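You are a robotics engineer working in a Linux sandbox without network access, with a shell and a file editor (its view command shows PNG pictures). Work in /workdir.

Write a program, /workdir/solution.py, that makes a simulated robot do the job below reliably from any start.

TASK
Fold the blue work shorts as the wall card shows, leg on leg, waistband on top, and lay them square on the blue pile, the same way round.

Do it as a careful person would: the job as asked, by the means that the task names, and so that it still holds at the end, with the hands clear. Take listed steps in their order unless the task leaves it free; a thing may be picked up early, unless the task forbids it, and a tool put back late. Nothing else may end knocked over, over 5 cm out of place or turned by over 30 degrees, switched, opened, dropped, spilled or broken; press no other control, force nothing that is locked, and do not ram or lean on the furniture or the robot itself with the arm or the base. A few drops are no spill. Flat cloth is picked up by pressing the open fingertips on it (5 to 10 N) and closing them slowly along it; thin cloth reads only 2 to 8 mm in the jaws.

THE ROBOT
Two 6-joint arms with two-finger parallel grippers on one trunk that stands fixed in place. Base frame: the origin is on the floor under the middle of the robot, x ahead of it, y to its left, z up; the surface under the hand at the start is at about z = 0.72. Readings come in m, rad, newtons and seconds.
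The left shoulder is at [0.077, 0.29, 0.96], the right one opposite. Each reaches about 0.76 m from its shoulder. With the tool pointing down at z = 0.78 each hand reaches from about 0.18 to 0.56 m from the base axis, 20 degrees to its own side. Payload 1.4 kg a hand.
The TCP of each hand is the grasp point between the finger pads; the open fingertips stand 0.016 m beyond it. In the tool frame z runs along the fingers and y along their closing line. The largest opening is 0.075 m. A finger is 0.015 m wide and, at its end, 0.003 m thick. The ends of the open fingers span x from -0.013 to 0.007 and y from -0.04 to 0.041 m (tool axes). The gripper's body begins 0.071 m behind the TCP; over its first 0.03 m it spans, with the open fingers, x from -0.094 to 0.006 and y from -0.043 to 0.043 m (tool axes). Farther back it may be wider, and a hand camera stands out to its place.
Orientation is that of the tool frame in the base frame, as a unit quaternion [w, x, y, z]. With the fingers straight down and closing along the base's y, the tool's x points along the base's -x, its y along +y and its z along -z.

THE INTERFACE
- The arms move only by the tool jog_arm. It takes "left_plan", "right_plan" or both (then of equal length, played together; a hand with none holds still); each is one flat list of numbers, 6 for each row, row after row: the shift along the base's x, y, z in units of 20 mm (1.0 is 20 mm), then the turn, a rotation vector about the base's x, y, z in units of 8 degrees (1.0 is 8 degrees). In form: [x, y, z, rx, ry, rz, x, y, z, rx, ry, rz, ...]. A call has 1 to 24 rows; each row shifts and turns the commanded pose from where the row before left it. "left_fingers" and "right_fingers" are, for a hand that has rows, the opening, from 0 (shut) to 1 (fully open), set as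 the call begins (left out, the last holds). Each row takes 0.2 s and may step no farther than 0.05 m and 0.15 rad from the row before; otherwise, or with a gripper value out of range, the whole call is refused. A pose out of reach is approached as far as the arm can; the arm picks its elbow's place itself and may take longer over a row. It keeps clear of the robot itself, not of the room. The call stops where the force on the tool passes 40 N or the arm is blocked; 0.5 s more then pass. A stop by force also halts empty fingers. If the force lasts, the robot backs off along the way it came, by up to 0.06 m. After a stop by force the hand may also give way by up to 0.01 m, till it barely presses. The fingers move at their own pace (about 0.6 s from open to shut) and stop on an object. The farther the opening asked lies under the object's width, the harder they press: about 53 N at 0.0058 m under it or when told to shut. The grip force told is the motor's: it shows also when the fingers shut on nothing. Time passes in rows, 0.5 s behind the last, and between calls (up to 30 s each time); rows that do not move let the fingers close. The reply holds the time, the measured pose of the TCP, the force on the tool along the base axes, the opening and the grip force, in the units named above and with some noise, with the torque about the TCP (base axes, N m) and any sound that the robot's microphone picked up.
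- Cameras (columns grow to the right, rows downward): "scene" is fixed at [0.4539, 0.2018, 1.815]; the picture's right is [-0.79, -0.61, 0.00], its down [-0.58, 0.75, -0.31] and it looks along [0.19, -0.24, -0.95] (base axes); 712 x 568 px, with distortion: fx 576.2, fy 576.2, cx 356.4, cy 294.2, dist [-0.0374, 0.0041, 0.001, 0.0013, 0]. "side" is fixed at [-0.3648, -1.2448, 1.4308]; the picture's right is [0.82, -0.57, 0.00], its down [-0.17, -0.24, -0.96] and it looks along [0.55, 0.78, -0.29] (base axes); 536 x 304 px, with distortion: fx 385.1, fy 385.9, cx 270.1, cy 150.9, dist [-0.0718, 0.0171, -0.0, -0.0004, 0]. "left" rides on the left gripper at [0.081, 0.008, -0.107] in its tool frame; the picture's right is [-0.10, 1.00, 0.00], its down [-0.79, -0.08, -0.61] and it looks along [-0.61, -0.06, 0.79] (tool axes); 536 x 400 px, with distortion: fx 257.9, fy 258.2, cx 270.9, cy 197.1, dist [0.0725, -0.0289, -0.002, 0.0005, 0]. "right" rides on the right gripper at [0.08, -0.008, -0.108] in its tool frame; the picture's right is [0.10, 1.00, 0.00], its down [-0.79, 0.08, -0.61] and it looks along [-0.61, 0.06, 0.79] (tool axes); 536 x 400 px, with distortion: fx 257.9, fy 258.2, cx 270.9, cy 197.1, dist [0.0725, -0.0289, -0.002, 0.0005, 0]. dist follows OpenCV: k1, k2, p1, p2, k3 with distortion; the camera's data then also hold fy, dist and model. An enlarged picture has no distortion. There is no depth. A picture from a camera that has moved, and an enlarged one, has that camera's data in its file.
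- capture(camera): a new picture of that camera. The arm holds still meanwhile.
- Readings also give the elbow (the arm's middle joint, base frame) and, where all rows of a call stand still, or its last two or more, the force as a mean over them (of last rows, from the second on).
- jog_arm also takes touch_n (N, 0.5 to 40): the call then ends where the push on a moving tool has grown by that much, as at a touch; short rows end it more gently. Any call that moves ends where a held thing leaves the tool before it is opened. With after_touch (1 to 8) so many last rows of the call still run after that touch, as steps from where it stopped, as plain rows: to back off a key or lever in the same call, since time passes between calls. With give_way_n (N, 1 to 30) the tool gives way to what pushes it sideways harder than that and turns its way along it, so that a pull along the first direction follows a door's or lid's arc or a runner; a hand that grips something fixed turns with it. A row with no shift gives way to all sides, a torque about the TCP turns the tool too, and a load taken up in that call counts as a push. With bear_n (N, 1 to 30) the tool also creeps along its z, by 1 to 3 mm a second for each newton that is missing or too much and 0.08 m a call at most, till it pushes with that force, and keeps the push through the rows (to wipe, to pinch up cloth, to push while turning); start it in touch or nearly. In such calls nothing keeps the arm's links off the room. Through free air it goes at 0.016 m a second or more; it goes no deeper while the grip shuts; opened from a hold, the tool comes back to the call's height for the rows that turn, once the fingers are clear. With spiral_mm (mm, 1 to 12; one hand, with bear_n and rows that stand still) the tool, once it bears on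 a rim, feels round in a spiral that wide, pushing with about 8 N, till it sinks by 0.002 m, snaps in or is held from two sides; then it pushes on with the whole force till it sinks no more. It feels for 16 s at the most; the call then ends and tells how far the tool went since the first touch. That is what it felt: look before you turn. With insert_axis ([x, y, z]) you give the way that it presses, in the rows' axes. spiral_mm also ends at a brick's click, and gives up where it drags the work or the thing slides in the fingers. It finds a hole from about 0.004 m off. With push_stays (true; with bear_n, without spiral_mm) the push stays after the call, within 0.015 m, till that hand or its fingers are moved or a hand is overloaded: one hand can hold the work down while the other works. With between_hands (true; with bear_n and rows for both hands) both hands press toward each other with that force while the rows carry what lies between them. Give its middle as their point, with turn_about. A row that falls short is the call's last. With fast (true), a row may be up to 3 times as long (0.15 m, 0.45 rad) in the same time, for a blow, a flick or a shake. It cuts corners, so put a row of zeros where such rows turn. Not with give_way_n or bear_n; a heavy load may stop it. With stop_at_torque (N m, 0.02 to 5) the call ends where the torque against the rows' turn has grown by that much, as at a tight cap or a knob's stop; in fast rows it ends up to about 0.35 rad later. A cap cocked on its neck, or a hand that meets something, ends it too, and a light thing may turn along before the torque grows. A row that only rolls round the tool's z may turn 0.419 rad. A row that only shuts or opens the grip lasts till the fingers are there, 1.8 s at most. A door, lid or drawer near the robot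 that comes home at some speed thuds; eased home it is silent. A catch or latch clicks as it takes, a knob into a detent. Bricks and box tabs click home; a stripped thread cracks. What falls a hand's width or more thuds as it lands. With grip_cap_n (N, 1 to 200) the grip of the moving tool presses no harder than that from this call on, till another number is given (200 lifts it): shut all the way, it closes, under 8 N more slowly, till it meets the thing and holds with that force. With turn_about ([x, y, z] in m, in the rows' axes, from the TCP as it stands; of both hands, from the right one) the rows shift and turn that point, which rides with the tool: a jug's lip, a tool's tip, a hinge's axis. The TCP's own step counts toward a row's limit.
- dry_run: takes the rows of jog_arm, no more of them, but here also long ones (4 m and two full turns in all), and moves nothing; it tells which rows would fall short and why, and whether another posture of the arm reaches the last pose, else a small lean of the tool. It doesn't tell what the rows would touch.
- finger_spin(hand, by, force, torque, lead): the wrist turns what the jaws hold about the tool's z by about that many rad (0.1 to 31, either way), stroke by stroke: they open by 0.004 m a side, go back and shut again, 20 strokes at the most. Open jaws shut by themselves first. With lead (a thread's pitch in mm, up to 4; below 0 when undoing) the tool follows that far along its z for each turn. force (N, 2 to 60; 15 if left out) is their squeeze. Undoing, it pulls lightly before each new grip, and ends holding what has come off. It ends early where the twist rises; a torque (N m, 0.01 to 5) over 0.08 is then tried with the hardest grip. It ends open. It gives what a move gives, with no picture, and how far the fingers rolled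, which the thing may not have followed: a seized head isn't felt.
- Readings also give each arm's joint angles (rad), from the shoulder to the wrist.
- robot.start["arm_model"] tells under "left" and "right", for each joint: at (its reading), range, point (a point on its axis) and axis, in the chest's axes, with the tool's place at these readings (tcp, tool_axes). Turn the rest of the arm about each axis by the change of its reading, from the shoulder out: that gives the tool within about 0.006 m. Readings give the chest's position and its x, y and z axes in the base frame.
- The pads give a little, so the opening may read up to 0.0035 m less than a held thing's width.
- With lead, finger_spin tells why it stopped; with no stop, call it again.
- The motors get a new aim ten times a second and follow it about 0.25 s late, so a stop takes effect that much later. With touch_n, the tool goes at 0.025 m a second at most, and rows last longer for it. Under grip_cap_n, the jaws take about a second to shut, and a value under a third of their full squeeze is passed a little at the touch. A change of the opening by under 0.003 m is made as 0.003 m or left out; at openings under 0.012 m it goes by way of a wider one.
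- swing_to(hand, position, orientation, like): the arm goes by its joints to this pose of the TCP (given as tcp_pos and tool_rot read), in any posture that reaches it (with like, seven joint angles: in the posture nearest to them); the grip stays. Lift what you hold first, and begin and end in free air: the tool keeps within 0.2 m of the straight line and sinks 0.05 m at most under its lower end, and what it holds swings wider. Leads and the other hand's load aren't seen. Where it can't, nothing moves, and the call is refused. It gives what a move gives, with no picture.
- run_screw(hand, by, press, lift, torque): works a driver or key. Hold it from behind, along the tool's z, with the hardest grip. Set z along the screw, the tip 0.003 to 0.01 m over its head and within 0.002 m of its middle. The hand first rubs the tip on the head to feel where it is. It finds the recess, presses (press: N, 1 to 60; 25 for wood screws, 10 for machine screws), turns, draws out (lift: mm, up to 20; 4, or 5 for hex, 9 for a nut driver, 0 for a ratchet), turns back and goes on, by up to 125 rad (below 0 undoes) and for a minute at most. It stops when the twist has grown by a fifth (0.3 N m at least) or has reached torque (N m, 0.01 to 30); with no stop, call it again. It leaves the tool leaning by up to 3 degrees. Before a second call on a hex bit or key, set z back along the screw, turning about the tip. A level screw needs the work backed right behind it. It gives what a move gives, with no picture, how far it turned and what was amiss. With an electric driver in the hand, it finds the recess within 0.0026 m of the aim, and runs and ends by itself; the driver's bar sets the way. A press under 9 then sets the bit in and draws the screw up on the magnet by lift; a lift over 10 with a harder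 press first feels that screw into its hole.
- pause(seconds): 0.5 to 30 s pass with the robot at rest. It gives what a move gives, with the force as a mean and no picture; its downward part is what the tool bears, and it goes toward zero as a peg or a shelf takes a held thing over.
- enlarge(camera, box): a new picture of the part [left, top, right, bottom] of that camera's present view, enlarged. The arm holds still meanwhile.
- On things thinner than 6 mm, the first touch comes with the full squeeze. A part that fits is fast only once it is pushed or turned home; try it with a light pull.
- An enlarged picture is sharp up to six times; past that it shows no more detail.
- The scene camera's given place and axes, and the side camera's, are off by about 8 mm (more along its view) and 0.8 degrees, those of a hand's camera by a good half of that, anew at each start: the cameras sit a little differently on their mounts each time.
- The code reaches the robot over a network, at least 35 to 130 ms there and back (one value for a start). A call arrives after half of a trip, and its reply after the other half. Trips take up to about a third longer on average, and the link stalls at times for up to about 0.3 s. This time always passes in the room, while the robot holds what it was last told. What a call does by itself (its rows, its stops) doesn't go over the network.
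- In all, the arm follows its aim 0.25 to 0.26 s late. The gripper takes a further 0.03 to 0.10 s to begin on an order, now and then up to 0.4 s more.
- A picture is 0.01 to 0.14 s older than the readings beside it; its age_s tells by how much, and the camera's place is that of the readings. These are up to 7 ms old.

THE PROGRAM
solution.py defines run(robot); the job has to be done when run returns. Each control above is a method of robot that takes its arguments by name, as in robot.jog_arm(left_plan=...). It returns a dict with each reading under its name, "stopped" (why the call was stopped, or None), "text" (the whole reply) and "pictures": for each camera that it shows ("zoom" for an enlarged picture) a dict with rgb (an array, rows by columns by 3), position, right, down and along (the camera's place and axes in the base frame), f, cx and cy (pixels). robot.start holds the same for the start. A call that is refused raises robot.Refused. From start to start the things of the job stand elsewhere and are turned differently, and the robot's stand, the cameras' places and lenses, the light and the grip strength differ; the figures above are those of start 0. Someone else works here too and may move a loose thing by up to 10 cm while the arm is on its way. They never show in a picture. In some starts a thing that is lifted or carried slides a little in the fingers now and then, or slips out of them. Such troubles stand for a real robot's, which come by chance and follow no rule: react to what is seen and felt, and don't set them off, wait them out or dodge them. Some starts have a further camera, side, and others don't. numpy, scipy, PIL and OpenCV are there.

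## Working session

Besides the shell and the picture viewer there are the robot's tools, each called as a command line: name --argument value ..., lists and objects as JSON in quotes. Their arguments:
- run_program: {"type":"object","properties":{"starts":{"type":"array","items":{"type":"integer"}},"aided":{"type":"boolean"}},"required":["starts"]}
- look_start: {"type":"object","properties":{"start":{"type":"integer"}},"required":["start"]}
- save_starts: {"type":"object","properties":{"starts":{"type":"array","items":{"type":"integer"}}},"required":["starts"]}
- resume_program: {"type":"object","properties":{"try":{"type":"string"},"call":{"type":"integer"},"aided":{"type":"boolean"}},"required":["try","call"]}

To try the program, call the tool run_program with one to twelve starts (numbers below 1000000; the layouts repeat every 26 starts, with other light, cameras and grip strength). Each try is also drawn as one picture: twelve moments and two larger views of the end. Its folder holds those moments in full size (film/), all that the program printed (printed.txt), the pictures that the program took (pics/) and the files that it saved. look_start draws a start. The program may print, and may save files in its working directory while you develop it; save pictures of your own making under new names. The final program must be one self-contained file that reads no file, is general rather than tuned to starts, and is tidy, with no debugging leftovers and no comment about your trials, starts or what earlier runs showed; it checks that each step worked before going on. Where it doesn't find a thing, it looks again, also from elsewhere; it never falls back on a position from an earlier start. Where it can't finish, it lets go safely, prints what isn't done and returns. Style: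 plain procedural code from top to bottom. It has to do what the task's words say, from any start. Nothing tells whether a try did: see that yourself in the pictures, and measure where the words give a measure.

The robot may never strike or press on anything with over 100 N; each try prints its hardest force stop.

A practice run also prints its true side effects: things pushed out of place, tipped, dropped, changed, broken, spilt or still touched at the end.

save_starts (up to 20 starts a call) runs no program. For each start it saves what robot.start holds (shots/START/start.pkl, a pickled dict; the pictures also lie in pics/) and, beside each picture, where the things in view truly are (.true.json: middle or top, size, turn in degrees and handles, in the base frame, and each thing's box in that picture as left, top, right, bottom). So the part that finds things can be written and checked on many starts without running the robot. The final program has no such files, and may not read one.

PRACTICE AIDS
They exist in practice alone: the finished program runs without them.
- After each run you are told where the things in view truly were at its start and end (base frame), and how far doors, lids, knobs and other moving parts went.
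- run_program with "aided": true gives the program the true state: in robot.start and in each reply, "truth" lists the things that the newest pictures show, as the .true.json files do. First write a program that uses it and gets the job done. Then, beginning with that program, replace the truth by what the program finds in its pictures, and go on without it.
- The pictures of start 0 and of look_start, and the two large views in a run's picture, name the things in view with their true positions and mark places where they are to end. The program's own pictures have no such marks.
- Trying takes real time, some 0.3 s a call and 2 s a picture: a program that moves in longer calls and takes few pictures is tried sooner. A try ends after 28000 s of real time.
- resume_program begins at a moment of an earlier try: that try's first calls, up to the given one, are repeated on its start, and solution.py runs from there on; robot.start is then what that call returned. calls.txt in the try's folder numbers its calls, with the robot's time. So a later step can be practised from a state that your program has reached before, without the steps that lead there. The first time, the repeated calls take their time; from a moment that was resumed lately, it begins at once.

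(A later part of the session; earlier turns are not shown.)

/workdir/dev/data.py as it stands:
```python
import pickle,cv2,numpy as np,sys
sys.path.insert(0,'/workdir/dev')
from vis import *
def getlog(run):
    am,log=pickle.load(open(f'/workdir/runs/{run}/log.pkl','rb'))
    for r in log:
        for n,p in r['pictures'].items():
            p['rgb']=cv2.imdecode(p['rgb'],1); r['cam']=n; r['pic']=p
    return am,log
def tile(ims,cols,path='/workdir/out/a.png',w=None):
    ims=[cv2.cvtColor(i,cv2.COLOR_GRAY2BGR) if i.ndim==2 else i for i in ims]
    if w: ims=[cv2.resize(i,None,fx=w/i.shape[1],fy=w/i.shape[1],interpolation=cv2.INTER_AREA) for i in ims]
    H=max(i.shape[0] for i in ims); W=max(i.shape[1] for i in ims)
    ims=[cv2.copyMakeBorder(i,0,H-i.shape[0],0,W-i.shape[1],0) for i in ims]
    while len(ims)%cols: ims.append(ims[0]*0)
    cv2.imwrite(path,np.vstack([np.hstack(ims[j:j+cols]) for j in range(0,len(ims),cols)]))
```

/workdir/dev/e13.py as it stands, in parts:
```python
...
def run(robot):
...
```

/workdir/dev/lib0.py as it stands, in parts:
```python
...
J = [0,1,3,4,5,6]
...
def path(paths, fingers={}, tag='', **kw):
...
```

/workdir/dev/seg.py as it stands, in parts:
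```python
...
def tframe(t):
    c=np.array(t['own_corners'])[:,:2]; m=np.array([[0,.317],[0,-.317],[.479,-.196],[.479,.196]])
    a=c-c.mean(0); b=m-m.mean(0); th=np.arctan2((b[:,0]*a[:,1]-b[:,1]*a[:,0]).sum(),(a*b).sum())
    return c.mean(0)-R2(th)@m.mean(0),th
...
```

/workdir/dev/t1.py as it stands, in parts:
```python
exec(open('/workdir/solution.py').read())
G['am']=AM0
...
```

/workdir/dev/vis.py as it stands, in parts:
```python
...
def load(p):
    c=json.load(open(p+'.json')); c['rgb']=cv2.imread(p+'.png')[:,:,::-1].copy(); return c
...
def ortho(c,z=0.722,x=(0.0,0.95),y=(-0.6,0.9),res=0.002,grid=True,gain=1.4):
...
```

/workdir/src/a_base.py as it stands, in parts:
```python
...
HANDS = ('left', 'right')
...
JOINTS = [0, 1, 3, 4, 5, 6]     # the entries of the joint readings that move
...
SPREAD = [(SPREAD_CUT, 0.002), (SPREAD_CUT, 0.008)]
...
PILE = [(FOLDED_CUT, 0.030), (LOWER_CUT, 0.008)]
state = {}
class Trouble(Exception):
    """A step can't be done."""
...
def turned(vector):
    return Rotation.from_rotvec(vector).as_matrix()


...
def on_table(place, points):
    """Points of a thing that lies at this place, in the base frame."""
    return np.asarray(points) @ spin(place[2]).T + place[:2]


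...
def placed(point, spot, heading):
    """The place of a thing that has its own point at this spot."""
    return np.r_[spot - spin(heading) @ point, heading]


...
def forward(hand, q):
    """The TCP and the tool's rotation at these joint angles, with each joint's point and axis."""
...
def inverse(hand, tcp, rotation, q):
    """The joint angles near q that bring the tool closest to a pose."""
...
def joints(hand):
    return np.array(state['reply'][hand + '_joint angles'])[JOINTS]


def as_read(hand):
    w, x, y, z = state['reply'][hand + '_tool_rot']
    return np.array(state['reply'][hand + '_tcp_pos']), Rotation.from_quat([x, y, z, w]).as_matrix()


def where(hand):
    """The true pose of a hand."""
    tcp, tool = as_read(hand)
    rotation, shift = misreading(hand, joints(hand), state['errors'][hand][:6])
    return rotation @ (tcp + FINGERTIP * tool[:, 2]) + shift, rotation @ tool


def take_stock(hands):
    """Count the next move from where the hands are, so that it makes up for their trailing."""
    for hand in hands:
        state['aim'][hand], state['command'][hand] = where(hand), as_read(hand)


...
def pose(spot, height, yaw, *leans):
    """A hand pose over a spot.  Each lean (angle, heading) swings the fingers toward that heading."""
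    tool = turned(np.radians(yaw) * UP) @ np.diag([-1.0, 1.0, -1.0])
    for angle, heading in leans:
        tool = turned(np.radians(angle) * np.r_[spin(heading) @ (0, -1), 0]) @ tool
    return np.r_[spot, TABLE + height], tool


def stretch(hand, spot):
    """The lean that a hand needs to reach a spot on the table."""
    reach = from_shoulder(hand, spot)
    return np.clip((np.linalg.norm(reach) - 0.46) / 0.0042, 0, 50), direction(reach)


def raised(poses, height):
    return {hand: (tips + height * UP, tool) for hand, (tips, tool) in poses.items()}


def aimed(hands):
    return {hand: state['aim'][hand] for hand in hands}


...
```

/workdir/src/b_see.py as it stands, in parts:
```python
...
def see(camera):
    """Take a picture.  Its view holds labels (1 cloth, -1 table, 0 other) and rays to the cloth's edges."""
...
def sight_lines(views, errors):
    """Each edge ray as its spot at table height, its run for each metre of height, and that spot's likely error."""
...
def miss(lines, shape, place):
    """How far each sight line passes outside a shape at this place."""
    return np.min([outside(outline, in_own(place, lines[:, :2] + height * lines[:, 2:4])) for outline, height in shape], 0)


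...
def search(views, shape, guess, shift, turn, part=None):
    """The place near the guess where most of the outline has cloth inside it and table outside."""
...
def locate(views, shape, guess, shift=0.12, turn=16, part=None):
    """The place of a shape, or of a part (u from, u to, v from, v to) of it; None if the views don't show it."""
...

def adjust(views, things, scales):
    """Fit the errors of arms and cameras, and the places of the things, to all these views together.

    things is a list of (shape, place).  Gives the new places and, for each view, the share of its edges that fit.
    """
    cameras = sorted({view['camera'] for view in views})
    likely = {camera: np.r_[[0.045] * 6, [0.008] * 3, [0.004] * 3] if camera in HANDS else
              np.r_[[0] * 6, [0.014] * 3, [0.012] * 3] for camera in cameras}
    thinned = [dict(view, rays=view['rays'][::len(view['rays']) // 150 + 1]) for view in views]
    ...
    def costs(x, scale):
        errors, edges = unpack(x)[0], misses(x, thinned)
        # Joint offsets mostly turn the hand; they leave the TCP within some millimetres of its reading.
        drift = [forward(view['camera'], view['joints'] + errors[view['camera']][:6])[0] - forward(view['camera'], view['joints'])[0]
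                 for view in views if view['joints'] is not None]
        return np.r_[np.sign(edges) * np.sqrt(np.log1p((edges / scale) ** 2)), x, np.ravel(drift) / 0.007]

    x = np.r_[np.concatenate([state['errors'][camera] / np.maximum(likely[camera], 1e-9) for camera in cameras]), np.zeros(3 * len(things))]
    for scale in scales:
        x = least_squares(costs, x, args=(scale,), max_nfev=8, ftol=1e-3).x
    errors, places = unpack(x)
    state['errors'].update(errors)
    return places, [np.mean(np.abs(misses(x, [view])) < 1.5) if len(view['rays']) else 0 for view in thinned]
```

```bash
cd /workdir; cat > dev/t7.py <<'E'
import sys,time; sys.path.insert(0,'/workdir/dev')
from data import *; from seg import tframe
exec(open('/workdir/src/a_base.py').read()+open('/workdir/src/b_see.py').read())
np.set_printoptions(precision=1,suppress=True,linewidth=190)
class Fake:
    def capture(s,camera): return {'pictures':{camera:s.pic}}
def rd(h,st):
    state['reply']=st; return as_read(h)
def prep(run):
    am,log=getlog(run); st=pickle.load(open(f'shots/{run[9:]}/start.pkl','rb'))
    ts=[t for q in log for t in q['truth']]
    H,th=tframe([t for t in ts if 'own_corners' in t][0]); S=np.r_[H,np.degrees(th)]
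    t={t['centre'][2]:t for t in ts if 'folded' in t['name']}[0.744]; P=np.r_[t['centre'][:2],t['yaw']+90]
    f=Fake(); state.update(robot=f,model=am,chest=np.array([0,0,.96]),blue={},errors={c:np.zeros(12) for c in('left','right','scene')})
    views=[]
    for r in log:
        h=r['cam']; f.pic=r['pic']
        if h in HANDS:
            p0,R0=rd(h,st); c=st['pictures'][h]; C0=np.transpose([c['right'],c['down'],c['along']]); mp=R0.T@(np.array(c['position'])-p0); mR=R0.T@C0
            c=r['pic']; R=np.transpose([c['right'],c['down'],c['along']])@mR.T; p=c['position']-R@mp
            q=joints(h)
            for i in range(5): q=inverse(h,p,R,q)
            qq=np.zeros(7); qq[JOINTS]=q; state['reply']={h+'_joint angles':qq}
        elif h!='scene': continue
        v=see(h); views.append(v)
    return {c:[v for v in views if v['camera']==c] for c in('left','right','scene')},S,P
if __name__=='__main__':
  for run in('017_start1','017_start17','017_start5','017_start0'):
    by,S,P=prep(run)
    # per-view best pose against the truth, then a linear look at what explains it
    print(run)
    for h in HANDS:
        for k,v in enumerate(by[h]):
            def f(x):
                w=dict(v,position=v['position']+x[3:],axes=turned(x[:3])@v['axes']); l=sight_lines([w],state['errors'])
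                return np.minimum(miss(l,SPREAD,S),miss(l,PILE,P))/l[:,4]
            x=np.zeros(6)
            for sc in (8,3,1,.4):
                s=least_squares(lambda x:np.r_[f(x),x[:3]/.05,x[3:]/.01],x,loss='cauchy',f_scale=sc,x_scale=[1,1,1,.3,.3,.3]); x=s.x
            e=f(x); tcp=forward(h,v['joints'])[0]; J=s.jac; Cv=np.linalg.inv(J.T@J)*0.1
            d=tcp-v['position']; M=np.c_[np.array([[0,d[2],-d[1]],[-d[2],0,d[0]],[d[1],-d[0],0]]),np.eye(3)]
            print(' ',h[0],k,tcp*100,'rot',np.degrees(x[:3]),'tcp',M@x*1e3,'sd',np.sqrt(np.diag(M@Cv@M.T))*1e3,'mad %.2f'%np.median(np.abs(e)))
E
python3 dev/t7.py | head -110 | tail -82
```

```text
  r 11 [ 24.3 -24.8 107.7] rot [ 2.6 -0.1 -1.3] tcp [ 0.9  7.8 -2.8] sd [0.7 0.4 0.6] mad 0.15
017_start17
  l 0 [ 31.   12.6 100.4] rot [2.1 0.9 2.2] tcp [2.5 3.7 0.7] sd [0.4 0.4 0.3] mad 0.17
  l 1 [ 24.1  26.9 108. ] rot [0.1 1.9 2.6] tcp [-2.8 -0.4  1.1] sd [0.6 0.5 0.8] mad 0.14
  l 2 [ 32.6  24.2 116.9] rot [-12.9 -46.3  10.1] tcp [  44.    81.1 -350.2] sd [4.1 4.9 0.4] mad 0.06
  l 3 [ 30.   21.9 105. ] rot [1.  1.2 2.6] tcp [-1.8  4.9  1. ] sd [0.9 0.6 1.2] mad 0.10
  l 4 [ 44.7  19.9 100.1] rot [0.3 2.  2.2] tcp [-0.8  0.8 -1. ] sd [0.8 0.4 0.5] mad 0.08
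  l 5 [30.1 23.8 90.3] rot [2.6 0.8 1.9] tcp [-1.5  0.7  8.1] sd [0.8 0.8 2.4] mad 0.11
  l 6 [30.5 22.  80.4] rot [0.1 0.5 2.6] tcp [-4.1  8.3 -0.5] sd [1.1 0.2 0.7] mad 0.14
  l 7 [47.  18.9 82.3] rot [0.2 1.7 2.2] tcp [-2.   2.4 -0.9] sd [0.6 0.3 0.5] mad 0.14
  l 8 [54.7 17.9 85.9] rot [-0.7 -0.1  1.7] tcp [-16.4   5.3   0.5] sd [4.1 1.  2.4] mad 0.10
  l 9 [30.2 20.2 85.8] rot [1.8 1.8 2.5] tcp [4.8 2.3 5.1] sd [0.2 0.2 0.2] mad 0.09
  l 10 [35.8 19.9 89.9] rot [0.6 1.1 1.7] tcp [ 0.9  6.3 -0.3] sd [1.1 0.6 0.7] mad 0.14
  l 11 [ 24.1  26.9 107.7] rot [0.  2.  2.5] tcp [-3.1  0.4  1.8] sd [0.6 0.4 0.7] mad 0.14
  l 12 [ 22.1  41.8 106.9] rot [-1.9  1.2  2. ] tcp [ 4.  -5.   1.2] sd [0.9 1.4 1.1] mad 0.14
  l 13 [ 26.9  36.  106.9] rot [-0.8  2.1  2. ] tcp [ 5.7 -4.5 -1.1] sd [1.3 1.7 1.2] mad 0.10
  r 0 [ 37.  -20.2  93.2] rot [ 1.1 -3.3 -1.1] tcp [-5.9  2.4  1.8] sd [0.8 0.4 0.3] mad 0.19
  r 1 [ 23.8 -24.8 107.8] rot [ 1.7 -3.1 -0.9] tcp [-7.2  4.1  5.3] sd [0.8 0.4 0.6] mad 0.19
  r 2 [ 33.  -22.  116.9] rot [ 25.4 -36.2   0.1] tcp [-151.8  152.6 -353. ] sd [3.7 1.8 0.4] mad 0.32
  r 3 [ 29.8 -20.  104.9] rot [ 2.6 -1.3 -1. ] tcp [-3.6  4.3  6.8] sd [1.  0.6 1.2] mad 0.21
  r 4 [ 44.4 -18.  100.1] rot [ 2.6 -2.6 -0.5] tcp [-10.1   4.2   4.4] sd [1.5 0.5 0.5] mad 0.27
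  r 5 [ 30.1 -21.8  90. ] rot [ 1.5 -1.3 -1.2] tcp [ 2.4  0.9 11.3] sd [1.  0.7 2. ] mad 0.10
  r 6 [ 30.2 -19.7  80.2] rot [ 6.6 -2.9 -3. ] tcp [-18.   38.4 -38.8] sd [0.8 2.  2.2] mad 0.04
  r 7 [ 46.7 -16.7  82.1] rot [ 2.6 -2.8 -1.1] tcp [-8.3  3.8  4. ] sd [1.2 0.7 0.4] mad 0.08
  r 8 [ 55.  -15.9  86. ] rot [ 1.3 -1.2 -1. ] tcp [6.1 4.7 3.2] sd [1.9 3.  2.1] mad 0.16
  r 9 [ 30.1 -17.8  85.9] rot [ 0.8 -3.1 -1.2] tcp [-2.4  3.2  1.1] sd [0.2 0.3 0.1] mad 0.12
  r 10 [ 36.  -18.1  90. ] rot [ 1.2 -2.5 -0.9] tcp [-3.9  1.6  4.3] sd [0.4 0.7 0.4] mad 0.08
  r 11 [ 24.1 -24.9 107.8] rot [ 1.7 -3.1 -1. ] tcp [-7.4  3.6  5.3] sd [0.8 0.4 0.7] mad 0.18
017_start5
  l 0 [29.7 15.4 99.4] rot [ 1.5  1.  -0.2] tcp [1.  9.9 0.4] sd [0.3 0.4 0.3] mad 0.15
  l 1 [ 24.1  26.8 107.9] rot [ 0.1  1.3 -0.2] tcp [ 0.3  3.2 -2.6] sd [0.5 0.6 0.7] mad 0.14
  l 2 [ 32.9  24.  117. ] rot [-23.  -28.7  11. ] tcp [  14.8   71.  -373. ] sd [1.4 0.4 0.4] mad 0.38
  l 3 [ 29.9  22.1 104.9] rot [ 0.5  1.7 -0.1] tcp [ 3.7  5.3 -2.7] sd [0.6 1.  1.2] mad 0.13
  l 4 [44.5 19.9 99.9] rot [ 0.2  1.9 -0.3] tcp [ 2.7  0.4 -3.4] sd [0.8 0.4 0.7] mad 0.09
  l 5 [30.  23.8 90. ] rot [ 0.6  1.3 -0.1] tcp [ 2.2 -4.2 -6.7] sd [0.7 1.9 3.4] mad 0.06
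  l 6 [30.2 21.9 80.3] rot [2.4 2.1 0.1] tcp [  5.5 -12.9  -3.9] sd [0.7 2.2 2.8] mad 0.04
  l 7 [46.6 18.9 82.2] rot [ 0.5  0.8 -0.3] tcp [-2.3 -2.4 -2.3] sd [1.2 0.9 1. ] mad 0.08
  l 8 [54.6 17.9 86. ] rot [ 0.8  2.1 -0.6] tcp [15.1  4.3 -7.1] sd [4.  2.5 2.8] mad 0.11
  l 9 [30.3 20.2 85.7] rot [ 1.4  1.4 -0.1] tcp [1.6 7.9 1.9] sd [0.2 0.3 0.2] mad 0.14
  l 10 [35.9 20.  89.9] rot [ 0.7  2.6 -0.2] tcp [-0.3  6.5  3.2] sd [0.4 0.6 0.5] mad 0.10
  l 11 [ 23.9  26.9 107.8] rot [ 0.1  1.3 -0.1] tcp [ 0.1  3.  -2.8] sd [0.5 0.6 0.7] mad 0.14
  l 12 [ 21.9  41.9 107. ] rot [-1.7  0.7 -0.3] tcp [-0.4 -4.4 -2.2] sd [0.5 0.9 1.2] mad 0.12
  l 13 [ 26.9  36.1 107.1] rot [-0.7  2.2  0.4] tcp [-0.4 -5.8 -5.1] sd [1.5 1.1 1.6] mad 0.12
  r 0 [26.4 -6.9 97.6] rot [ 2.9 -3.6  6.3] tcp [-2.  12.5 -0.3] sd [0.2 0.4 0.3] mad 0.11
  r 1 [ 24.3 -24.8 107.9] rot [-1.1 -5.5  5.9] tcp [ 2.1 10.4 12.1] sd [0.5 0.5 1. ] mad 0.14
  r 2 [ 32.9 -22.1 117. ] rot [-2.7 -5.4  5.1] tcp [ 0.3 13.  20.6] sd [2.6 1.3 1.4] mad 0.13
  r 3 [ 30.3 -19.9 105. ] rot [ 0.2 -3.   5.8] tcp [ 0.1 18.7 13.1] sd [0.9 1.  1.7] mad 0.14
  r 4 [ 44.8 -17.9 100.2] rot [-1.1 -3.6  5.5] tcp [-2.3 17.1 10.5] sd [0.9 0.5 0.8] mad 0.14
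  r 5 [ 30.4 -21.9  90. ] rot [ 0.5 -4.8  6.2] tcp [-2.  29.1 -5. ] sd [0.7 3.  6.2] mad 0.06
  r 6 [ 30.3 -19.9  80.3] rot [ 32.3 -15.    6.7] tcp [  7.3  62.  -85.6] sd [0.5 4.  0.8] mad 0.03
  r 7 [ 46.8 -16.9  81.9] rot [-2.7 -6.2  2.7] tcp [-15.6  35.1  -1.1] sd [1.1 1.2 0.9] mad 0.11
  r 8 [ 54.7 -15.9  85.9] rot [-1.7 -3.2  6.4] tcp [23.9  5.1  6.3] sd [3.5 1.5 2.2] mad 0.15
  r 9 [ 30.3 -18.2  86.3] rot [ 17.1 -53.3  23.6] tcp [  86.6  -44.5 -136. ] sd [1.1 0.4 0.4] mad 0.21
  r 10 [ 35.8 -17.9  90. ] rot [ 0.5 -5.5  6.7] tcp [-2.6  0.5  0.5] sd [0.3 1.4 0.6] mad 0.09
  r 11 [ 24.3 -24.8 107.8] rot [-1.1 -5.5  5.8] tcp [ 2.2  9.6 11.7] sd [0.5 0.6 1.2] mad 0.13
017_start0
  l 0 [ 30.5  13.7 100.4] rot [-1.4 -0.5  1.7] tcp [ 6.1 -0.   6.7] sd [0.8 0.4 0.3] mad 0.15
  l 1 [ 24.   27.  107.9] rot [-1.8 -0.7  1.5] tcp [ 0.8 -4.1 12.9] sd [0.7 0.5 0.5] mad 0.18
  l 2 [ 32.9  24.1 117. ] rot [-22.2 -38.   -5.1] tcp [-156.9  104.4 -349.4] sd [13.1  8.4  0.5] mad 0.34
  l 3 [ 29.9  21.8 105. ] rot [-1.7 -0.   1.5] tcp [-3.5 -7.6  7.8] sd [0.9 0.6 0.9] mad 0.11
  l 4 [44.5 19.7 99.9] rot [-57.6   0.   -0. ] tcp [-134.    60.7 -288.2] sd [  2.9 590.  508.6] mad 0.00
  l 5 [30.1 24.  90.2] rot [-0.9 -0.9  1.4] tcp [-2.8 -8.8  8.2] sd [0.8 0.7 1.1] mad 0.14
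  l 6 [30.1 22.  80.3] rot [-1.  -0.2  1.5] tcp [-1.1 -6.1  6.9] sd [0.3 0.2 0.5] mad 0.16
  l 7 [46.7 18.6 82.1] rot [-1.9  0.3  1.6] tcp [ 1.8 -6.   6.5] sd [0.8 0.7 0.9] mad 0.18
  l 8 [54.6 18.  85.9] rot [-3.8 -0.1 -1.5] tcp [ 0.6  4.7 14.8] sd [3.3 2.4 5. ] mad 0.08
  l 9 [30.2 20.2 85.9] rot [-1.2 -0.1  1.9] tcp [ 9.2 -0.9  9.5] sd [0.8 0.2 0.2] mad 0.12
  l 10 [35.7 20.1 89.9] rot [-1.8 -0.9  1.3] tcp [4.8 6.  9. ] sd [1.5 0.5 0.7] mad 0.13
  l 11 [ 24.1  26.9 107.9] rot [-1.8 -0.7  1.1] tcp [ 0.8 -3.9 12.6] sd [0.8 0.5 0.5] mad 0.17
  l 12 [ 21.9  41.8 106.9] rot [-1.6 -2.1  1.2] tcp [ 5.9  3.5 11.8] sd [1.  1.  0.9] mad 0.18
  l 13 [ 26.9  36.1 107. ] rot [-0.7 -1.2  1.9] tcp [ 7.2 -0.6  9.9] sd [1.7 1.1 1.6] mad 0.10
  r 0 [ 29.2 -16.2 101.9] rot [-0.  -0.4  1.1] tcp [-8.8 -1.1  1.3] sd [1.2 0.6 0.4] mad 0.18
  r 1 [ 24.3 -25.  108.1] rot [-1.  -0.6  0.9] tcp [-9.6  0.2  2.9] sd [1.5 0.4 0.6] mad 0.20
  r 2 [ 32.9 -22.2 117.1] rot [ 24.3 -36.3  -9.8] tcp [  81.6  -61.3 -367.3] sd [4.  0.9 0.5] mad 0.26
  r 3 [ 30.1 -19.8 105.2] rot [-1.  -0.4  0.8] tcp [-0.8 -3.6  4.5] sd [1.4 0.5 0.9] mad 0.23
  r 4 [ 44.8 -17.7 100.3] rot [-1.5 -1.4  0.5] tcp [-11.5  -2.2   3.9] sd [1.8 0.5 0.6] mad 0.31
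  r 5 [ 30.2 -21.9  90.1] rot [-1.1 -0.7  0. ] tcp [-7.4 -4.9  5.7] sd [1.9 0.7 1.4] mad 0.28
  r 6 [ 30.4 -20.   80.4] rot [-5.2 -3.1 -2.2] tcp [-23.2  -8.8  23.2] sd [2.1 2.4 4.8] mad 0.16
  r 7 [ 46.8 -16.6  82.3] rot [-0.8 -2.8  0.8] tcp [-15.   -0.3   5.6] sd [1.9 1.  0.7] mad 0.12
  r 8 [ 54.9 -15.9  85.9] rot [-1.1  0.2  0.8] tcp [-1.9  1.8 -1.5] sd [3.  1.6 2.3] mad 0.10
  r 9 [ 30.3 -18.1  85.9] rot [-0.8 -0.8  1.2] tcp [-10.8   0.8   1.9] sd [1.1 0.3 0.2] mad 0.20
  r 10 [ 35.8 -17.9  89.9] rot [0.8 0.2 1.1] tcp [-0.3  3.6  3.7] sd [1.9 2.2 1.7] mad 0.07
  r 11 [ 24.2 -25.  107.7] rot [-1.  -0.6  0.9] tcp [-10.1   0.3   2.9] sd [1.5 0.4 0.7] mad 0.19
```

```bash
cd /workdir; cat > dev/t8.py <<'E'
import sys; sys.path.insert(0,'/workdir/dev')
import re
src=open('/workdir/dev/t7.py').read().split("if __name__")[0]
exec(src)
base=open('/workdir/src/b_see.py').read()
adj=base[base.index('def adjust'):]
variants={
 'w.3':adj.replace('np.r_[np.sign(edges)','np.r_[0.3*np.sign(edges)'),
 'w.5 s':adj.replace('np.r_[np.sign(edges)','np.r_[0.5*np.sign(edges)').replace('max_nfev=8','max_nfev=15'),
 'w.3 t4':adj.replace('np.r_[np.sign(edges)','np.r_[0.3*np.sign(edges)').replace('/ 0.007','/ 0.004'),
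}
for run in('017_start1','017_start17','017_start5','017_start0'):
    by,S,P=prep(run)
    for name,code in variants.items():
        exec(code); state['errors']={c:np.zeros(12) for c in by}
        sh=locate(by['scene'][:1],SPREAD,np.array([0.24,0,0]),0.25,20)
        use=by['scene'][:1]+[by['left'][k] for k in(0,1,3,4,7,9,12,13)]+[by['right'][k] for k in(0,1,3,4,7,9)]
        t0=time.time()
        (sh,),sc=adjust(use[:7]+use[9:],[(SPREAD,sh)],(8,3))
        pl=locate(by['scene'][:1]+by['left'],PILE,np.r_[on_table(sh,(0.2,0.55)),sh[2]],0.2,30)
        (sh,pl),sc=adjust(use,[(SPREAD,sh),(PILE,pl)],(2,.7)); print(run,name,(sh-S)*[1e3,1e3,1],(pl-P)*[1e3,1e3,1],'%.0f s'%(time.time()-t0))
        for c in HANDS: 
            out=[]
            for v in by[c]:
                l=sight_lines([v],state['errors']); m=np.minimum(miss(l,SPREAD,sh),miss(l,PILE,pl)); m=m[np.abs(m)<0.02]; out.append(np.sqrt(np.mean(m**2))*1e3 if len(m) else -1)
            print('     ',c[0],np.degrees(state['errors'][c][:9]),state['errors'][c][9:]*1e3,np.array(out))
E
python3 dev/t8.py
```

```text
017_start1 w.3 [-1.2 -0.7  0.7] [-10.4   4.4   0.4] 12 s
      l [-0.5  0.1 -0.1  0.3 -0.4  0.8 -0.1 -0.2 -0.3] [ 2.5 -2.8 -3.5] [2.5 3.9 5.8 2.6 1.4 3.1 2.9 3.3 4.9 3.4 3.5 4.2 5.1 2.4]
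      r [-0.8 -0.3  0.8 -0.6 -2.   0.5 -0.6  0.2  0.3] [-3.2 -1.6  5.9] [1.8 4.8 8.8 3.3 2.9 4.7 5.4 2.6 5.8 2.8 3.9 4.7]
017_start1 w.5 s [-1.3 -0.1  0.8] [-11.6   5.5   0.6] 9 s
      l [-0.5  0.1 -0.   0.3 -0.3  0.9 -0.2 -0.3 -0.4] [ 3.2 -3.6 -4.2] [2.5 4.  5.4 2.6 1.4 3.  2.7 3.3 4.9 3.3 3.6 4.3 4.8 2.3]
      r [-0.5 -0.5  0.9 -0.7 -1.9  0.6 -0.7  0.3  0.4] [-3.9 -2.4  6.3] [1.9 4.7 8.2 3.2 2.6 4.4 4.9 2.7 5.4 2.6 3.8 4.6]
017_start1 w.3 t4 [-0.8 -1.1  0.7] [-9.8  4.1  0.4] 11 s
      l [-0.4  0.2 -0.2  0.3 -0.4  0.8 -0.1 -0.2 -0.3] [ 2.6 -2.9 -3.6] [2.5 4.  5.9 2.6 1.5 3.  2.8 3.3 5.1 3.4 3.5 4.3 5.3 2.3]
      r [-0.9 -0.2  0.3 -0.2 -2.   0.4 -0.6  0.2  0.4] [-3.1 -2.3  6.8] [1.9 4.7 9.2 3.2 3.  5.1 5.7 2.5 6.  2.8 3.7 4.6]
017_start17 w.3 [-3.  -0.8  1.1] [-14.3   8.    1.5] 10 s
      l [-0.2  1.5 -1.6  2.9  0.8  3.1 -0.2  0.1 -0.1] [ 1.   2.7 -2.5] [2.2 3.6 2.9 2.9 1.7 3.3 3.2 3.9 5.6 3.1 1.9 3.5 4.4 1.9]
      r [-0.2 -1.3  1.7 -2.1 -1.5 -0.1 -1.  -0.4 -0.2] [-1.1 -0.2 -2.5] [ 2.   5.5  7.   4.1  2.6  5.3  5.5  3.6 10.5  3.3  4.7  4.8]
017_start17 w.5 s [-3.2  0.6  1.4] [-16.9  10.    1.8] 10 s
      l [-0.5  1.1 -1.   2.8  0.8  3.1 -0.3  0.1 -0.1] [ 0.7  2.2 -2.6] [1.9 3.6 2.8 2.8 1.7 3.3 2.8 4.1 5.1 2.9 1.9 3.5 3.7 1.6]
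      r [ 0.4 -1.2  1.7 -2.3 -1.2  0.1 -1.2 -0.3 -0.2] [-0.7 -0.8 -3.1] [2.  4.8 7.  3.5 2.4 5.2 5.8 3.1 9.9 2.6 4.3 4.2]
017_start17 w.3 t4 [-2.2 -2.2  0.9] [-11.7   6.7   1.3] 11 s
      l [ 0.1  2.  -2.2  3.   0.8  3.  -0.1  0.1 -0.2] [ 1.1  2.9 -3. ] [2.5 3.7 3.1 3.1 1.8 3.3 3.5 3.9 6.7 3.3 2.  3.5 5.2 2.5]
      r [-0.5 -1.3  1.6 -1.8 -1.6 -0.2 -1.1 -0.4 -0.2] [-1.3 -0.7 -2.3] [ 2.   5.7  6.7  4.3  2.7  5.7  5.6  3.9 10.8  3.4  5.1  5. ]
017_start5 w.3 [-3.9 -0.3  1.3] [-17.2   7.3   0.6] 13 s
      l [-0.5  1.3 -1.3  2.9 -0.2  0.4 -0.4  0.3  0.1] [ 4.3  1.5 -3.1] [4.5 4.1 6.  3.8 2.5 3.1 3.  3.3 7.4 2.6 3.5 3.8 6.2 2.7]
      r [ 0.9 -2.1  3.  -4.7 -0.5 -6.2 -0.7  0.3 -0.2] [ 2.3  2.4 -0.2] [5.  5.9 4.8 6.7 3.9 2.7 7.6 5.9 8.3 4.3 5.7 6.4]
017_start5 w.5 s [-3.1  5.2  2.1] [-24.4  15.2   1.6] 15 s
      l [-1.3  0.7 -0.6  2.9 -0.1  0.5 -0.7  0.3  0.1] [ 4.2  0.1 -2.9] [3.3 3.7 4.8 3.3 2.4 2.9 3.  2.8 5.9 2.3 3.4 3.3 5.4 2.1]
      r [ 1.9 -1.3  2.1 -5.  -0.3 -6.1 -0.5  0.4 -0.1] [ 1.4  4.3 -0.7] [4.  4.6 4.4 4.4 2.9 3.2 7.5 4.7 7.6 3.7 4.4 5.1]
017_start5 w.3 t4 [-4.8 -2.5  0.7] [-13.1   3.7   0.2] 14 s
      l [-0.1  1.9 -2.   3.1 -0.3  0.1 -0.4  0.4  0. ] [ 4.2  1.9 -4.3] [4.8 4.  6.5 4.2 2.6 3.8 3.6 3.9 9.3 2.8 3.7 3.8 6.6 3.1]
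      r [ 0.2 -2.5  3.3 -4.2 -1.  -6.  -0.8  0.2 -0.4] [ 1.5  1.5 -0.1] [8.  6.5 7.3 8.7 5.4 2.3 7.  7.2 7.3 4.9 6.  5.8]
017_start0 w.3 [ 1.  -1.4  0.7] [-7.7  2.5  0.1] 9 s
      l [-0.7 -0.2 -0.  -0.1 -1.2  1.6 -0.4 -0.  -0.2] [ 1.5  7.4 -2.2] [2.  3.9 3.4 2.1 2.  2.9 3.4 4.6 4.7 3.3 3.1 3.4 3.4 1.5]
      r [ 0.  -0.4  0.4 -0.4  0.3 -1.6  0.3  0.2  0. ] [ 0.  -1.  -2.6] [1.6 3.9 5.  3.5 3.1 4.8 6.6 2.9 6.2 2.  3.8 4. ]
017_start0 w.5 s [ 1.3 -1.6  0.7] [-7.5  2.8  0.2] 8 s
      l [-0.7 -0.1  0.  -0.3 -1.2  1.6 -0.4 -0.  -0.2] [ 1.7  8.3 -3.1] [2.  3.8 3.5 2.1 1.9 2.9 3.4 4.6 4.4 3.2 3.2 3.4 3.3 1.5]
      r [ 0.  -0.4  0.4 -0.5  0.3 -1.7  0.3  0.2  0. ] [-0.3 -0.8 -2.9] [1.5 3.9 5.  3.4 3.  4.7 7.  2.9 6.4 2.1 3.7 4. ]
017_start0 w.3 t4 [ 0.5 -0.9  0.6] [-7.9  2.8  0.1] 9 s
      l [-0.7 -0.2  0.1 -0.2 -1.1  1.5 -0.5 -0.  -0.3] [ 1.5  7.4 -2.5] [2.1 3.8 3.3 2.1 1.9 2.9 3.4 4.7 4.6 3.3 3.1 3.4 3.4 1.5]
      r [ 0.1 -0.4  0.4 -0.5  0.3 -1.5  0.3  0.2 -0. ] [ 0.  -0.9 -2.9] [1.6 3.9 4.7 3.5 3.3 4.6 6.6 3.  5.9 2.  3.6 4. ]
```

```bash
cd /workdir; cat dev/e13.py; python3 - <<'E'
import sys; sys.path.insert(0,'/workdir/dev')
from data import *
am,log=getlog('017_start17')
L=[r['pic']['rgb'][:,:,::-1] for r in log if r['cam']=='left']
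tile([cv2.convertScaleAbs(i,alpha=1.5) for i in L],5,w=370)
E
```

```text
import pickle
LOOKS=[(0.24,0.27,1.08,-30,20,0),(0.33,0.24,1.17,-20,35,0),(0.30,0.22,1.05,-90,0,15),(0.45,0.20,1.0,-90,0,25),(0.30,0.24,0.90,-90,0,0),(0.30,0.22,0.80,-90,0,0),(0.47,0.19,0.82,-90,0,10),(0.55,0.18,0.86,0,32,0),(0.30,0.2,0.86,0,0,0),(0.36,0.20,0.90,60,0,0),(0.24,0.27,1.08,-30,20,0)]
def poses(x,y,z,yaw,t,l):
    return {'left':(V(x,y,z),lean(ori(yaw,t),l,0)),'right':(V(x,-y+0.02,z),lean(ori(-yaw,t),l,0))}
def run(robot):
    init(robot)
    log=[]
    def shot(c):
        r=robot.capture(camera=c); log.append(r)
    shot('left'); shot('right')
    for k,a in enumerate(LOOKS):
        go(poses(*a),step=0.048,tag=str(k))
        shot('left'); shot('right')
        if k==0: shot('scene')
    go({'left':(V(0.22,0.42,1.07),ori(35,15)),'right':(V(0.16,-0.42,1.04),ori(-40,10))},tag='pile')
    shot('left'); shot('scene')
    go({'left':(V(0.27,0.36,1.07),ori(80,18,25))},tag='pile')
    shot('left'); shot('scene')
    for r in log:
        for p in r['pictures'].values(): p['rgb']=cv2.imencode('.png',p['rgb'])[1]
    pickle.dump((robot.start['arm_model'],log),open('log.pkl','wb'))
```

View /workdir/out/a.png

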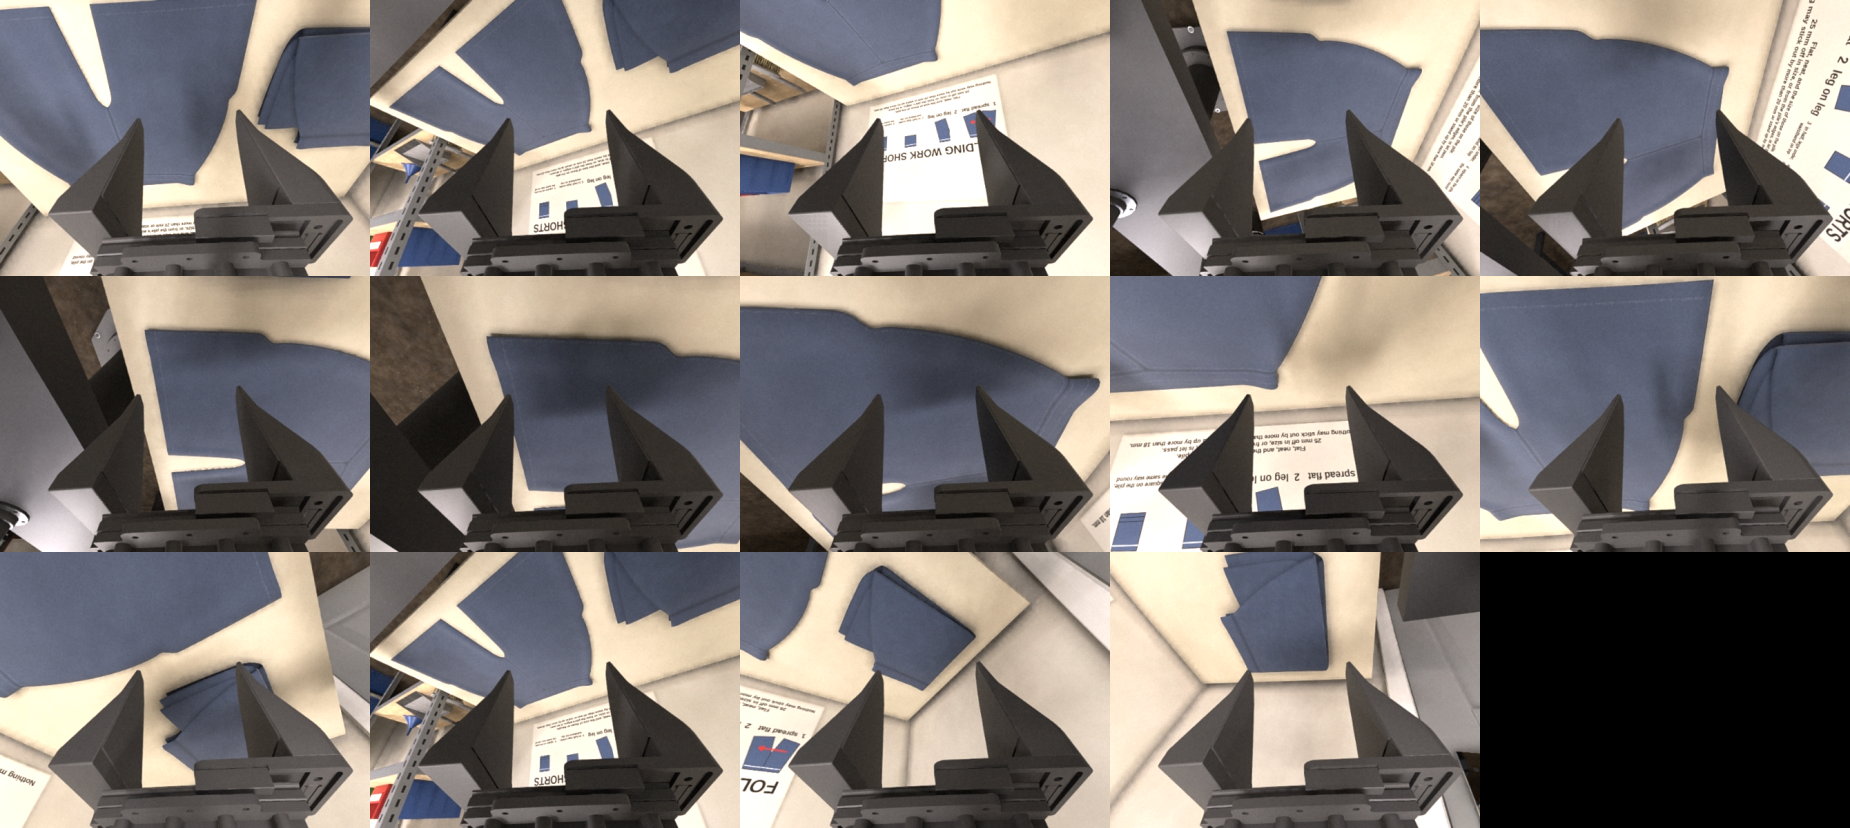

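```bash
cd /workdir; sed -i 's|np.r_\[np.sign(edges)|np.r_[0.3 * np.sign(edges)|; s|np.ravel(drift) / 0.007|np.ravel(drift) / 0.004|' src/b_see.py
cat > src/c_steps.py <<'E'
# ---------------------------------------------------------------- small actions

def look(cameras=('scene', 'left', 'right')):
    return [see(camera) for camera in cameras]


def overview():
    """Poses high over the table's near edge from which the hands' cameras see the work."""
    return {hand: pose((0.245, state['home'][1] / 2 + 0.26 * side), 0.345, -30 * side, (20, -30 * side))
            for hand, side in SIDE.items()}


def stand_back(hands=HANDS, fingers=1):
    clear = {hand: (np.r_[tips[:2], max(tips[2], TABLE + 0.12)], tool) for hand, (tips, tool) in aimed(hands).items()}
    move([clear, {hand: overview()[hand] for hand in hands}], fingers=fingers)
    take_stock(hands)


def hover(poses, fingers):
    """Bring the hands over these poses, from above."""
    if not move([raised(poses, 0.15), raised(poses, 0.06)], fingers=fingers):
        raise Trouble('the hands did not get over the cloth')


def press(poses, depth):
    """Set the fingertips on the cloth and bear on it by aiming this much deeper."""
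    take_stock(poses)
    move([raised(poses, 0.03), raised(poses, -depth)], step=0.014)
    lacking = {hand: depth + 0.003 - (where(hand)[0][2] - state['aim'][hand][0][2]) for hand in poses}
    if max(abs(value) for value in lacking.values()) > 0.003:
        for hand in poses:
            tcp, tool = state['command'][hand]
            state['command'][hand] = tcp + np.clip(lacking[hand], -0.012, 0.012) * UP, tool
        move([aimed(poses)])


def pinch(poses, opening):
    """Press the open fingertips on the cloth and close them along it."""
    move([raised(poses, 0.05)], fingers=opening)
    press(poses, 0.010)
    move([aimed(poses)] * 2, fingers=0, grip_cap_n=50)


def poke(hand, spot, yaw):
    return pose(spot, 0, yaw, stretch(hand, spot))


def slide(way, depth):
    """Press shut fingers on the cloth at the first poses and take it along through the others."""
    press(way[0], depth)
    arrived = move([raised(poses, -depth) for poses in way[1:]], step=0.03)
    move([raised(aimed(way[0]), 0.07)], step=0.025)
    return arrived


# ---------------------------------------------------------------- the steps

def survey():
    """Find the shorts and the pile, and calibrate arms and cameras on them."""
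    views = look()
    move([overview()], fingers=1)
    views += look()
    shorts = search([views[3]], SPREAD, np.array([0.24, 0.0, 0.0]), 0.25, 24)
    state['home'] = shorts
    for u, v, height, yaw, lean in ((0.08, 0.24, 0.31, -90, 15), (0.22, 0.17, 0.26, -90, 20), (0.23, 0.17, 0.09, -90, 10),
                                    (0.09, 0.20, 0.13, 0, 0)):
        spots = {hand: np.maximum(on_table(shorts, (u, v * side)), (0.3, -1)) for hand, side in SIDE.items()}
        move([{hand: pose(spots[hand], height, yaw * side, (lean, 0)) for hand, side in SIDE.items()}])
        views += look(HANDS)
    (shorts,), _ = adjust(views, [(SPREAD, shorts)], (8, 3))
    pile = np.r_[on_table(shorts, (0.2, 0.55)), shorts[2]]
    move([{'left': pose((0.23, pile[1] - 0.1), 0.335, 35, (15, 35)), 'right': watch_pose(pile)}])
    views += look()
    move([{'left': pose((0.28, pile[1] - 0.16), 0.335, 80, (18, 25))}])
    views += look(['left'])
    pile = locate(views[-4:], PILE, pile, 0.2, 30)
    if pile is None:
        raise Trouble('the pile was not found')
    (shorts, pile), fits = adjust(views, [(SPREAD, shorts), (PILE, pile)], (2, 0.7))
    print('fits', np.round(fits, 2))
    state['home'], state['pile'] = shorts, pile
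    stand_back()


def watch_pose(pile):
    """Where the right hand's camera sees the pile and the table before it."""
    return pose((0.36, min(0.05, pile[1] - 0.48)), 0.33, 75, (25, 75))


def turn_shorts(shorts):
    """Give the spread shorts a quarter turn, so that their left side lies toward the robot."""
    crotch, goal = on_table(shorts, CROTCH), on_table(state['home'], CROTCH + (0.05, -0.02))
    way = []
    for s in np.linspace(0, 1, 13):
        spot = crotch + (goal - crotch) * (s ** 3, s) + (0, 0.04 * np.sin(np.pi * s))
        place = placed(CROTCH, spot, shorts[2] + (state['home'][2] + 92 - shorts[2]) * s)
        way.append({'left': poke('left', on_table(place, (0.37, 0.17)), -60),
                    'right': poke('right', on_table(place, (0.05, 0.12)) + (0.06 * s ** 2, 0), 90)})
    hover(way[0], 0)
    slide(way, 0.010)
    stand_back()


def run(robot):
    begin(robot)
    survey()
    turn_shorts(state['home'])
    look()


def begin(robot):
    state.update(robot=robot, reply=robot.start, model=robot.start['arm_model'], chest=np.array(robot.start['chest position']),
                 errors={camera: np.zeros(12) for camera in ('scene',) + HANDS}, blue={}, aim={}, command={},
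                 home=np.zeros(3))
    take_stock(HANDS)
E
cat > dev/dbg.py <<'E'


# ======== development harness ========
import pickle, copy, base64, traceback, sys
np.set_printoptions(precision=3, suppress=True, linewidth=200)
LOG={'pics':[], 'states':{}, 'n':0, 'truth':None}
OUT=open('log.txt','w')
def say(*a): print(*a,file=OUT); OUT.flush()
def snapshot(): return copy.deepcopy({k:v for k,v in state.items() if k not in('robot','reply')})
class Proxy:
    def __init__(s,r): s.r=r; s.start=r.start; s.Refused=r.Refused
    def __getattr__(s,name):
        f=getattr(s.r,name)
        def call(**kw):
            r=f(**kw); LOG['n']+=1
            if name!='capture': LOG['last']={k:v for k,v in r.items() if k not in('pictures','truth')}
            LOG['states'][LOG['n']]=(snapshot(),LOG.get('last'),LOG.get('frame'))
            if name=='capture':
                c=kw['camera']; p=dict(r['pictures'][c]); p['rgb']=cv2.imencode('.png',p['rgb'])[1]
                LOG['pics'].append(dict(n=LOG['n'],cam=c,pic=p,reply={k:v for k,v in state['reply'].items() if 'joint' in k},truth=r.get('truth')))
                for t in r.get('truth') or []:
                    if 'own_corners' in t: LOG['truth']=t
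                    if 'folded' in t['name'] and abs(t['centre'][2]-0.744)<0.003: LOG['pile']=np.r_[t['centre'][:2],t['yaw']+90]
            return r
        return call
_move=move
def move(way,*a,**kw):
    ok=_move(way,*a,**kw); r=state['reply']; who=sys._getframe(1).f_code.co_name
    for h in way[0]:
        p,R=where(h); g,Gm=way[-1][h]
        say(f"#{LOG['n']} {who:12s} t={r['t']:.1f} {h[0]} p={p} e={((p-g)*1000).round()} r={np.degrees(Rotation.from_matrix(R@Gm.T).as_rotvec()).round()} F={r[h+'_wrist_force']} w={r[h+'_width']}")
    extra=[l for l in r['text'].split('\n') if not l.startswith(('t:','left_','right_','chest','left joints','right joints','stops so far'))]
    if extra or not ok: say('   >>',ok,extra); print('#',LOG['n'],who,ok,extra)
    return ok
_locate=locate
def locate(views,shape,guess,*a,**kw):
    state['fit']=None; r=_locate(views,shape,guess,*a,**kw); f=state.pop('fit')
    say(f"#{LOG['n']} locate {sys._getframe(1).f_code.co_name} {[v['camera'][0] for v in views]} guess {guess} -> {r}", '' if f is None else 'agree %.2f differ %.2f doubt %s n %d'%f)
    return r
def tplace(c,own):
    c=np.array(c)[:,:2]; own=np.array(own); a=c-c.mean(0); b=own-own.mean(0)
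    th=np.degrees(np.arctan2((b[:,0]*a[:,1]-b[:,1]*a[:,0]).sum(),(a*b).sum())); return placed(own.mean(0),c.mean(0),th)
OWN=np.array([[0,.317],[0,-.317],[.479,-.196],[.479,.196]])
def tcorners():
    "true corners B,B',A',A in the program's frame"
    c=np.array(LOG['truth']['own_corners']); return np.c_[on_table(LOG['frame'],c[:,:2]),c[:,2]]
def tshow(tag=''):
    t=LOG['truth']
    if t and LOG.get('frame') is not None: say(f"#{LOG['n']} TRUTH {tag}",tcorners().round(3).tolist(),'top',t['top_z'],'centre',on_table(LOG['frame'],t['centre'][:2]),'open',t.get('lies_open'))
_look=look
def look(*a,**kw):
    LOG['truth']=None; v=_look(*a,**kw); tshow(sys._getframe(1).f_code.co_name); return v
_survey=survey
def survey():
    _survey(); ts=[t for p in LOG['pics'] for t in p['truth'] or [] if 'own_corners' in t]
    say('survey',state['home'],state['pile'])
    for c in state['errors']: say('   ',c,np.degrees(state['errors'][c][:9]).round(1),(state['errors'][c][9:]*1e3).round(1))
    if ts:
        S=tplace(ts[-1]['own_corners'],OWN); d=state['home'][2]-S[2]; LOG['frame']=placed(S[:2],state['home'][:2],d)
        P=LOG['pile']; msg=f"shorts err {(state['home']-S)*[1e3,1e3,1]} pile err in frame {(state['pile']-np.r_[on_table(LOG['frame'],P[:2]),P[2]+d])*[1e3,1e3,1]}"
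        say(msg); print(msg)
_run=run
def run(robot):
    robot=Proxy(robot)
    try:
        if 'RESUME' in globals():
            near=[x for x in pickle.loads(base64.b64decode(RESUME))]
            first=robot.start if 'left_tcp_pos' in robot.start else robot.r.pause(seconds=0.5)
            n,st,last,fr=min(near,key=lambda x:np.abs(np.array(x[2]['left_joint angles']+x[2]['right_joint angles'])-(first['left_joint angles']+first['right_joint angles'])).sum())
            state.update(st,robot=robot,reply=first); LOG.update(n=n+(first is not robot.start),frame=fr,last=last); entry()
        elif 'entry' in globals(): begin(robot); entry()
        else: _run(robot)
    except Exception: traceback.print_exc(file=sys.stdout); say(traceback.format_exc())
    finally: pickle.dump(LOG,open('log.pkl','wb'))
E
cat > dev/mk.py <<'E'
import sys,glob,pickle,base64,os
# mk.py final | dev [entry.py] [RUN:CALL ...]
core=''.join(open(f).read() for f in sorted(glob.glob('/workdir/src/*.py')))
a=sys.argv[1:]
if a[0]=='final': out=core
else:
    out=core+open('/workdir/dev/dbg.py').read(); res=[]
    for x in a[1:]:
        if x.endswith('.py'): out+='\n'+open(x).read()
        else:
            run,n=x.split(':'); L=pickle.load(open(f'/workdir/runs/{run}/log.pkl','rb')); res.append((int(n),)+L['states'][int(n)])
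    if res: out+='\nRESUME='+repr(base64.b64encode(pickle.dumps(res)))+'\n'
open('/workdir/solution.py','w').write(out); compile(out,'s','exec')
E
cat > dev/view.py <<'E'
import sys,glob; sys.path.insert(0,'/workdir/dev')
from data import *
# view.py RUN[_startS] cam(s|l|r|L|R) n1,n2|last|all cols [x0 x1 y0 y1 res]   (lower case: top-down, upper case: raw)
ims=[]; a=sys.argv[1:]
b=list(map(float,a[4:9])) if len(a)>4 else [0.1,0.9,-0.5,0.8,0.003]
for run in sorted(glob.glob(f'/workdir/runs/{a[0]}*') if '_' not in a[0] else [f'/workdir/runs/{x}' for x in a[0].split(',')],key=lambda s:int(s.split('start')[1].split('_')[0])):
    L=pickle.load(open(run+'/log.pkl','rb'))
    ps=[p for p in L['pics'] if p['cam'][0] in a[1].lower()]
    if a[2].startswith('last'): ps=ps[-int(a[2][4:] or 1):]
    elif '-' in a[2]: lo,hi=map(int,a[2].split('-')); ps=[p for p in ps if lo<=p['n']<=hi]
    elif a[2]!='all': ps=[p for p in ps if p['n'] in map(int,a[2].split(','))]
    for p in ps:
        c=dict(p['pic']); c['rgb']=cv2.imdecode(c['rgb'],1); g=190/np.percentile(c['rgb'],90)
        if p['cam'][0] in a[1]: o=ortho(c,z=0.727,x=b[:2],y=b[2:4],res=b[4],gain=g)
        else: o=cv2.convertScaleAbs(c['rgb'][:,:,::-1],alpha=g); w=1850//int(a[3]); o=cv2.resize(o,None,fx=w/o.shape[1],fy=w/o.shape[1],interpolation=cv2.INTER_AREA)
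        o=np.ascontiguousarray(o); cv2.putText(o,run.split('start')[1]+' #%d'%p['n']+p['cam'][0],(3,16),0,0.55,(0,0,255),2); ims.append(o)
tile(ims,int(a[3]))
E
python3 dev/mk.py dev; python3 - <<'E'
import pickle
st=pickle.load(open('/workdir/shots/3/start.pkl','rb')); print([k for k in st])
E
```

```text
['stopped', 'text', 't', 'left_tcp_pos', 'left_tool_rot', 'left_wrist_force', 'left_wrist_torque', 'left_width', 'left_grasp_force', 'left_joint angles', 'left_elbow', 'right_tcp_pos', 'right_tool_rot', 'right_wrist_force', 'right_wrist_torque', 'right_width', 'right_grasp_force', 'right_joint angles', 'right_elbow', 'chest position', 'chest axes', 'pictures', 'arm_model']
```

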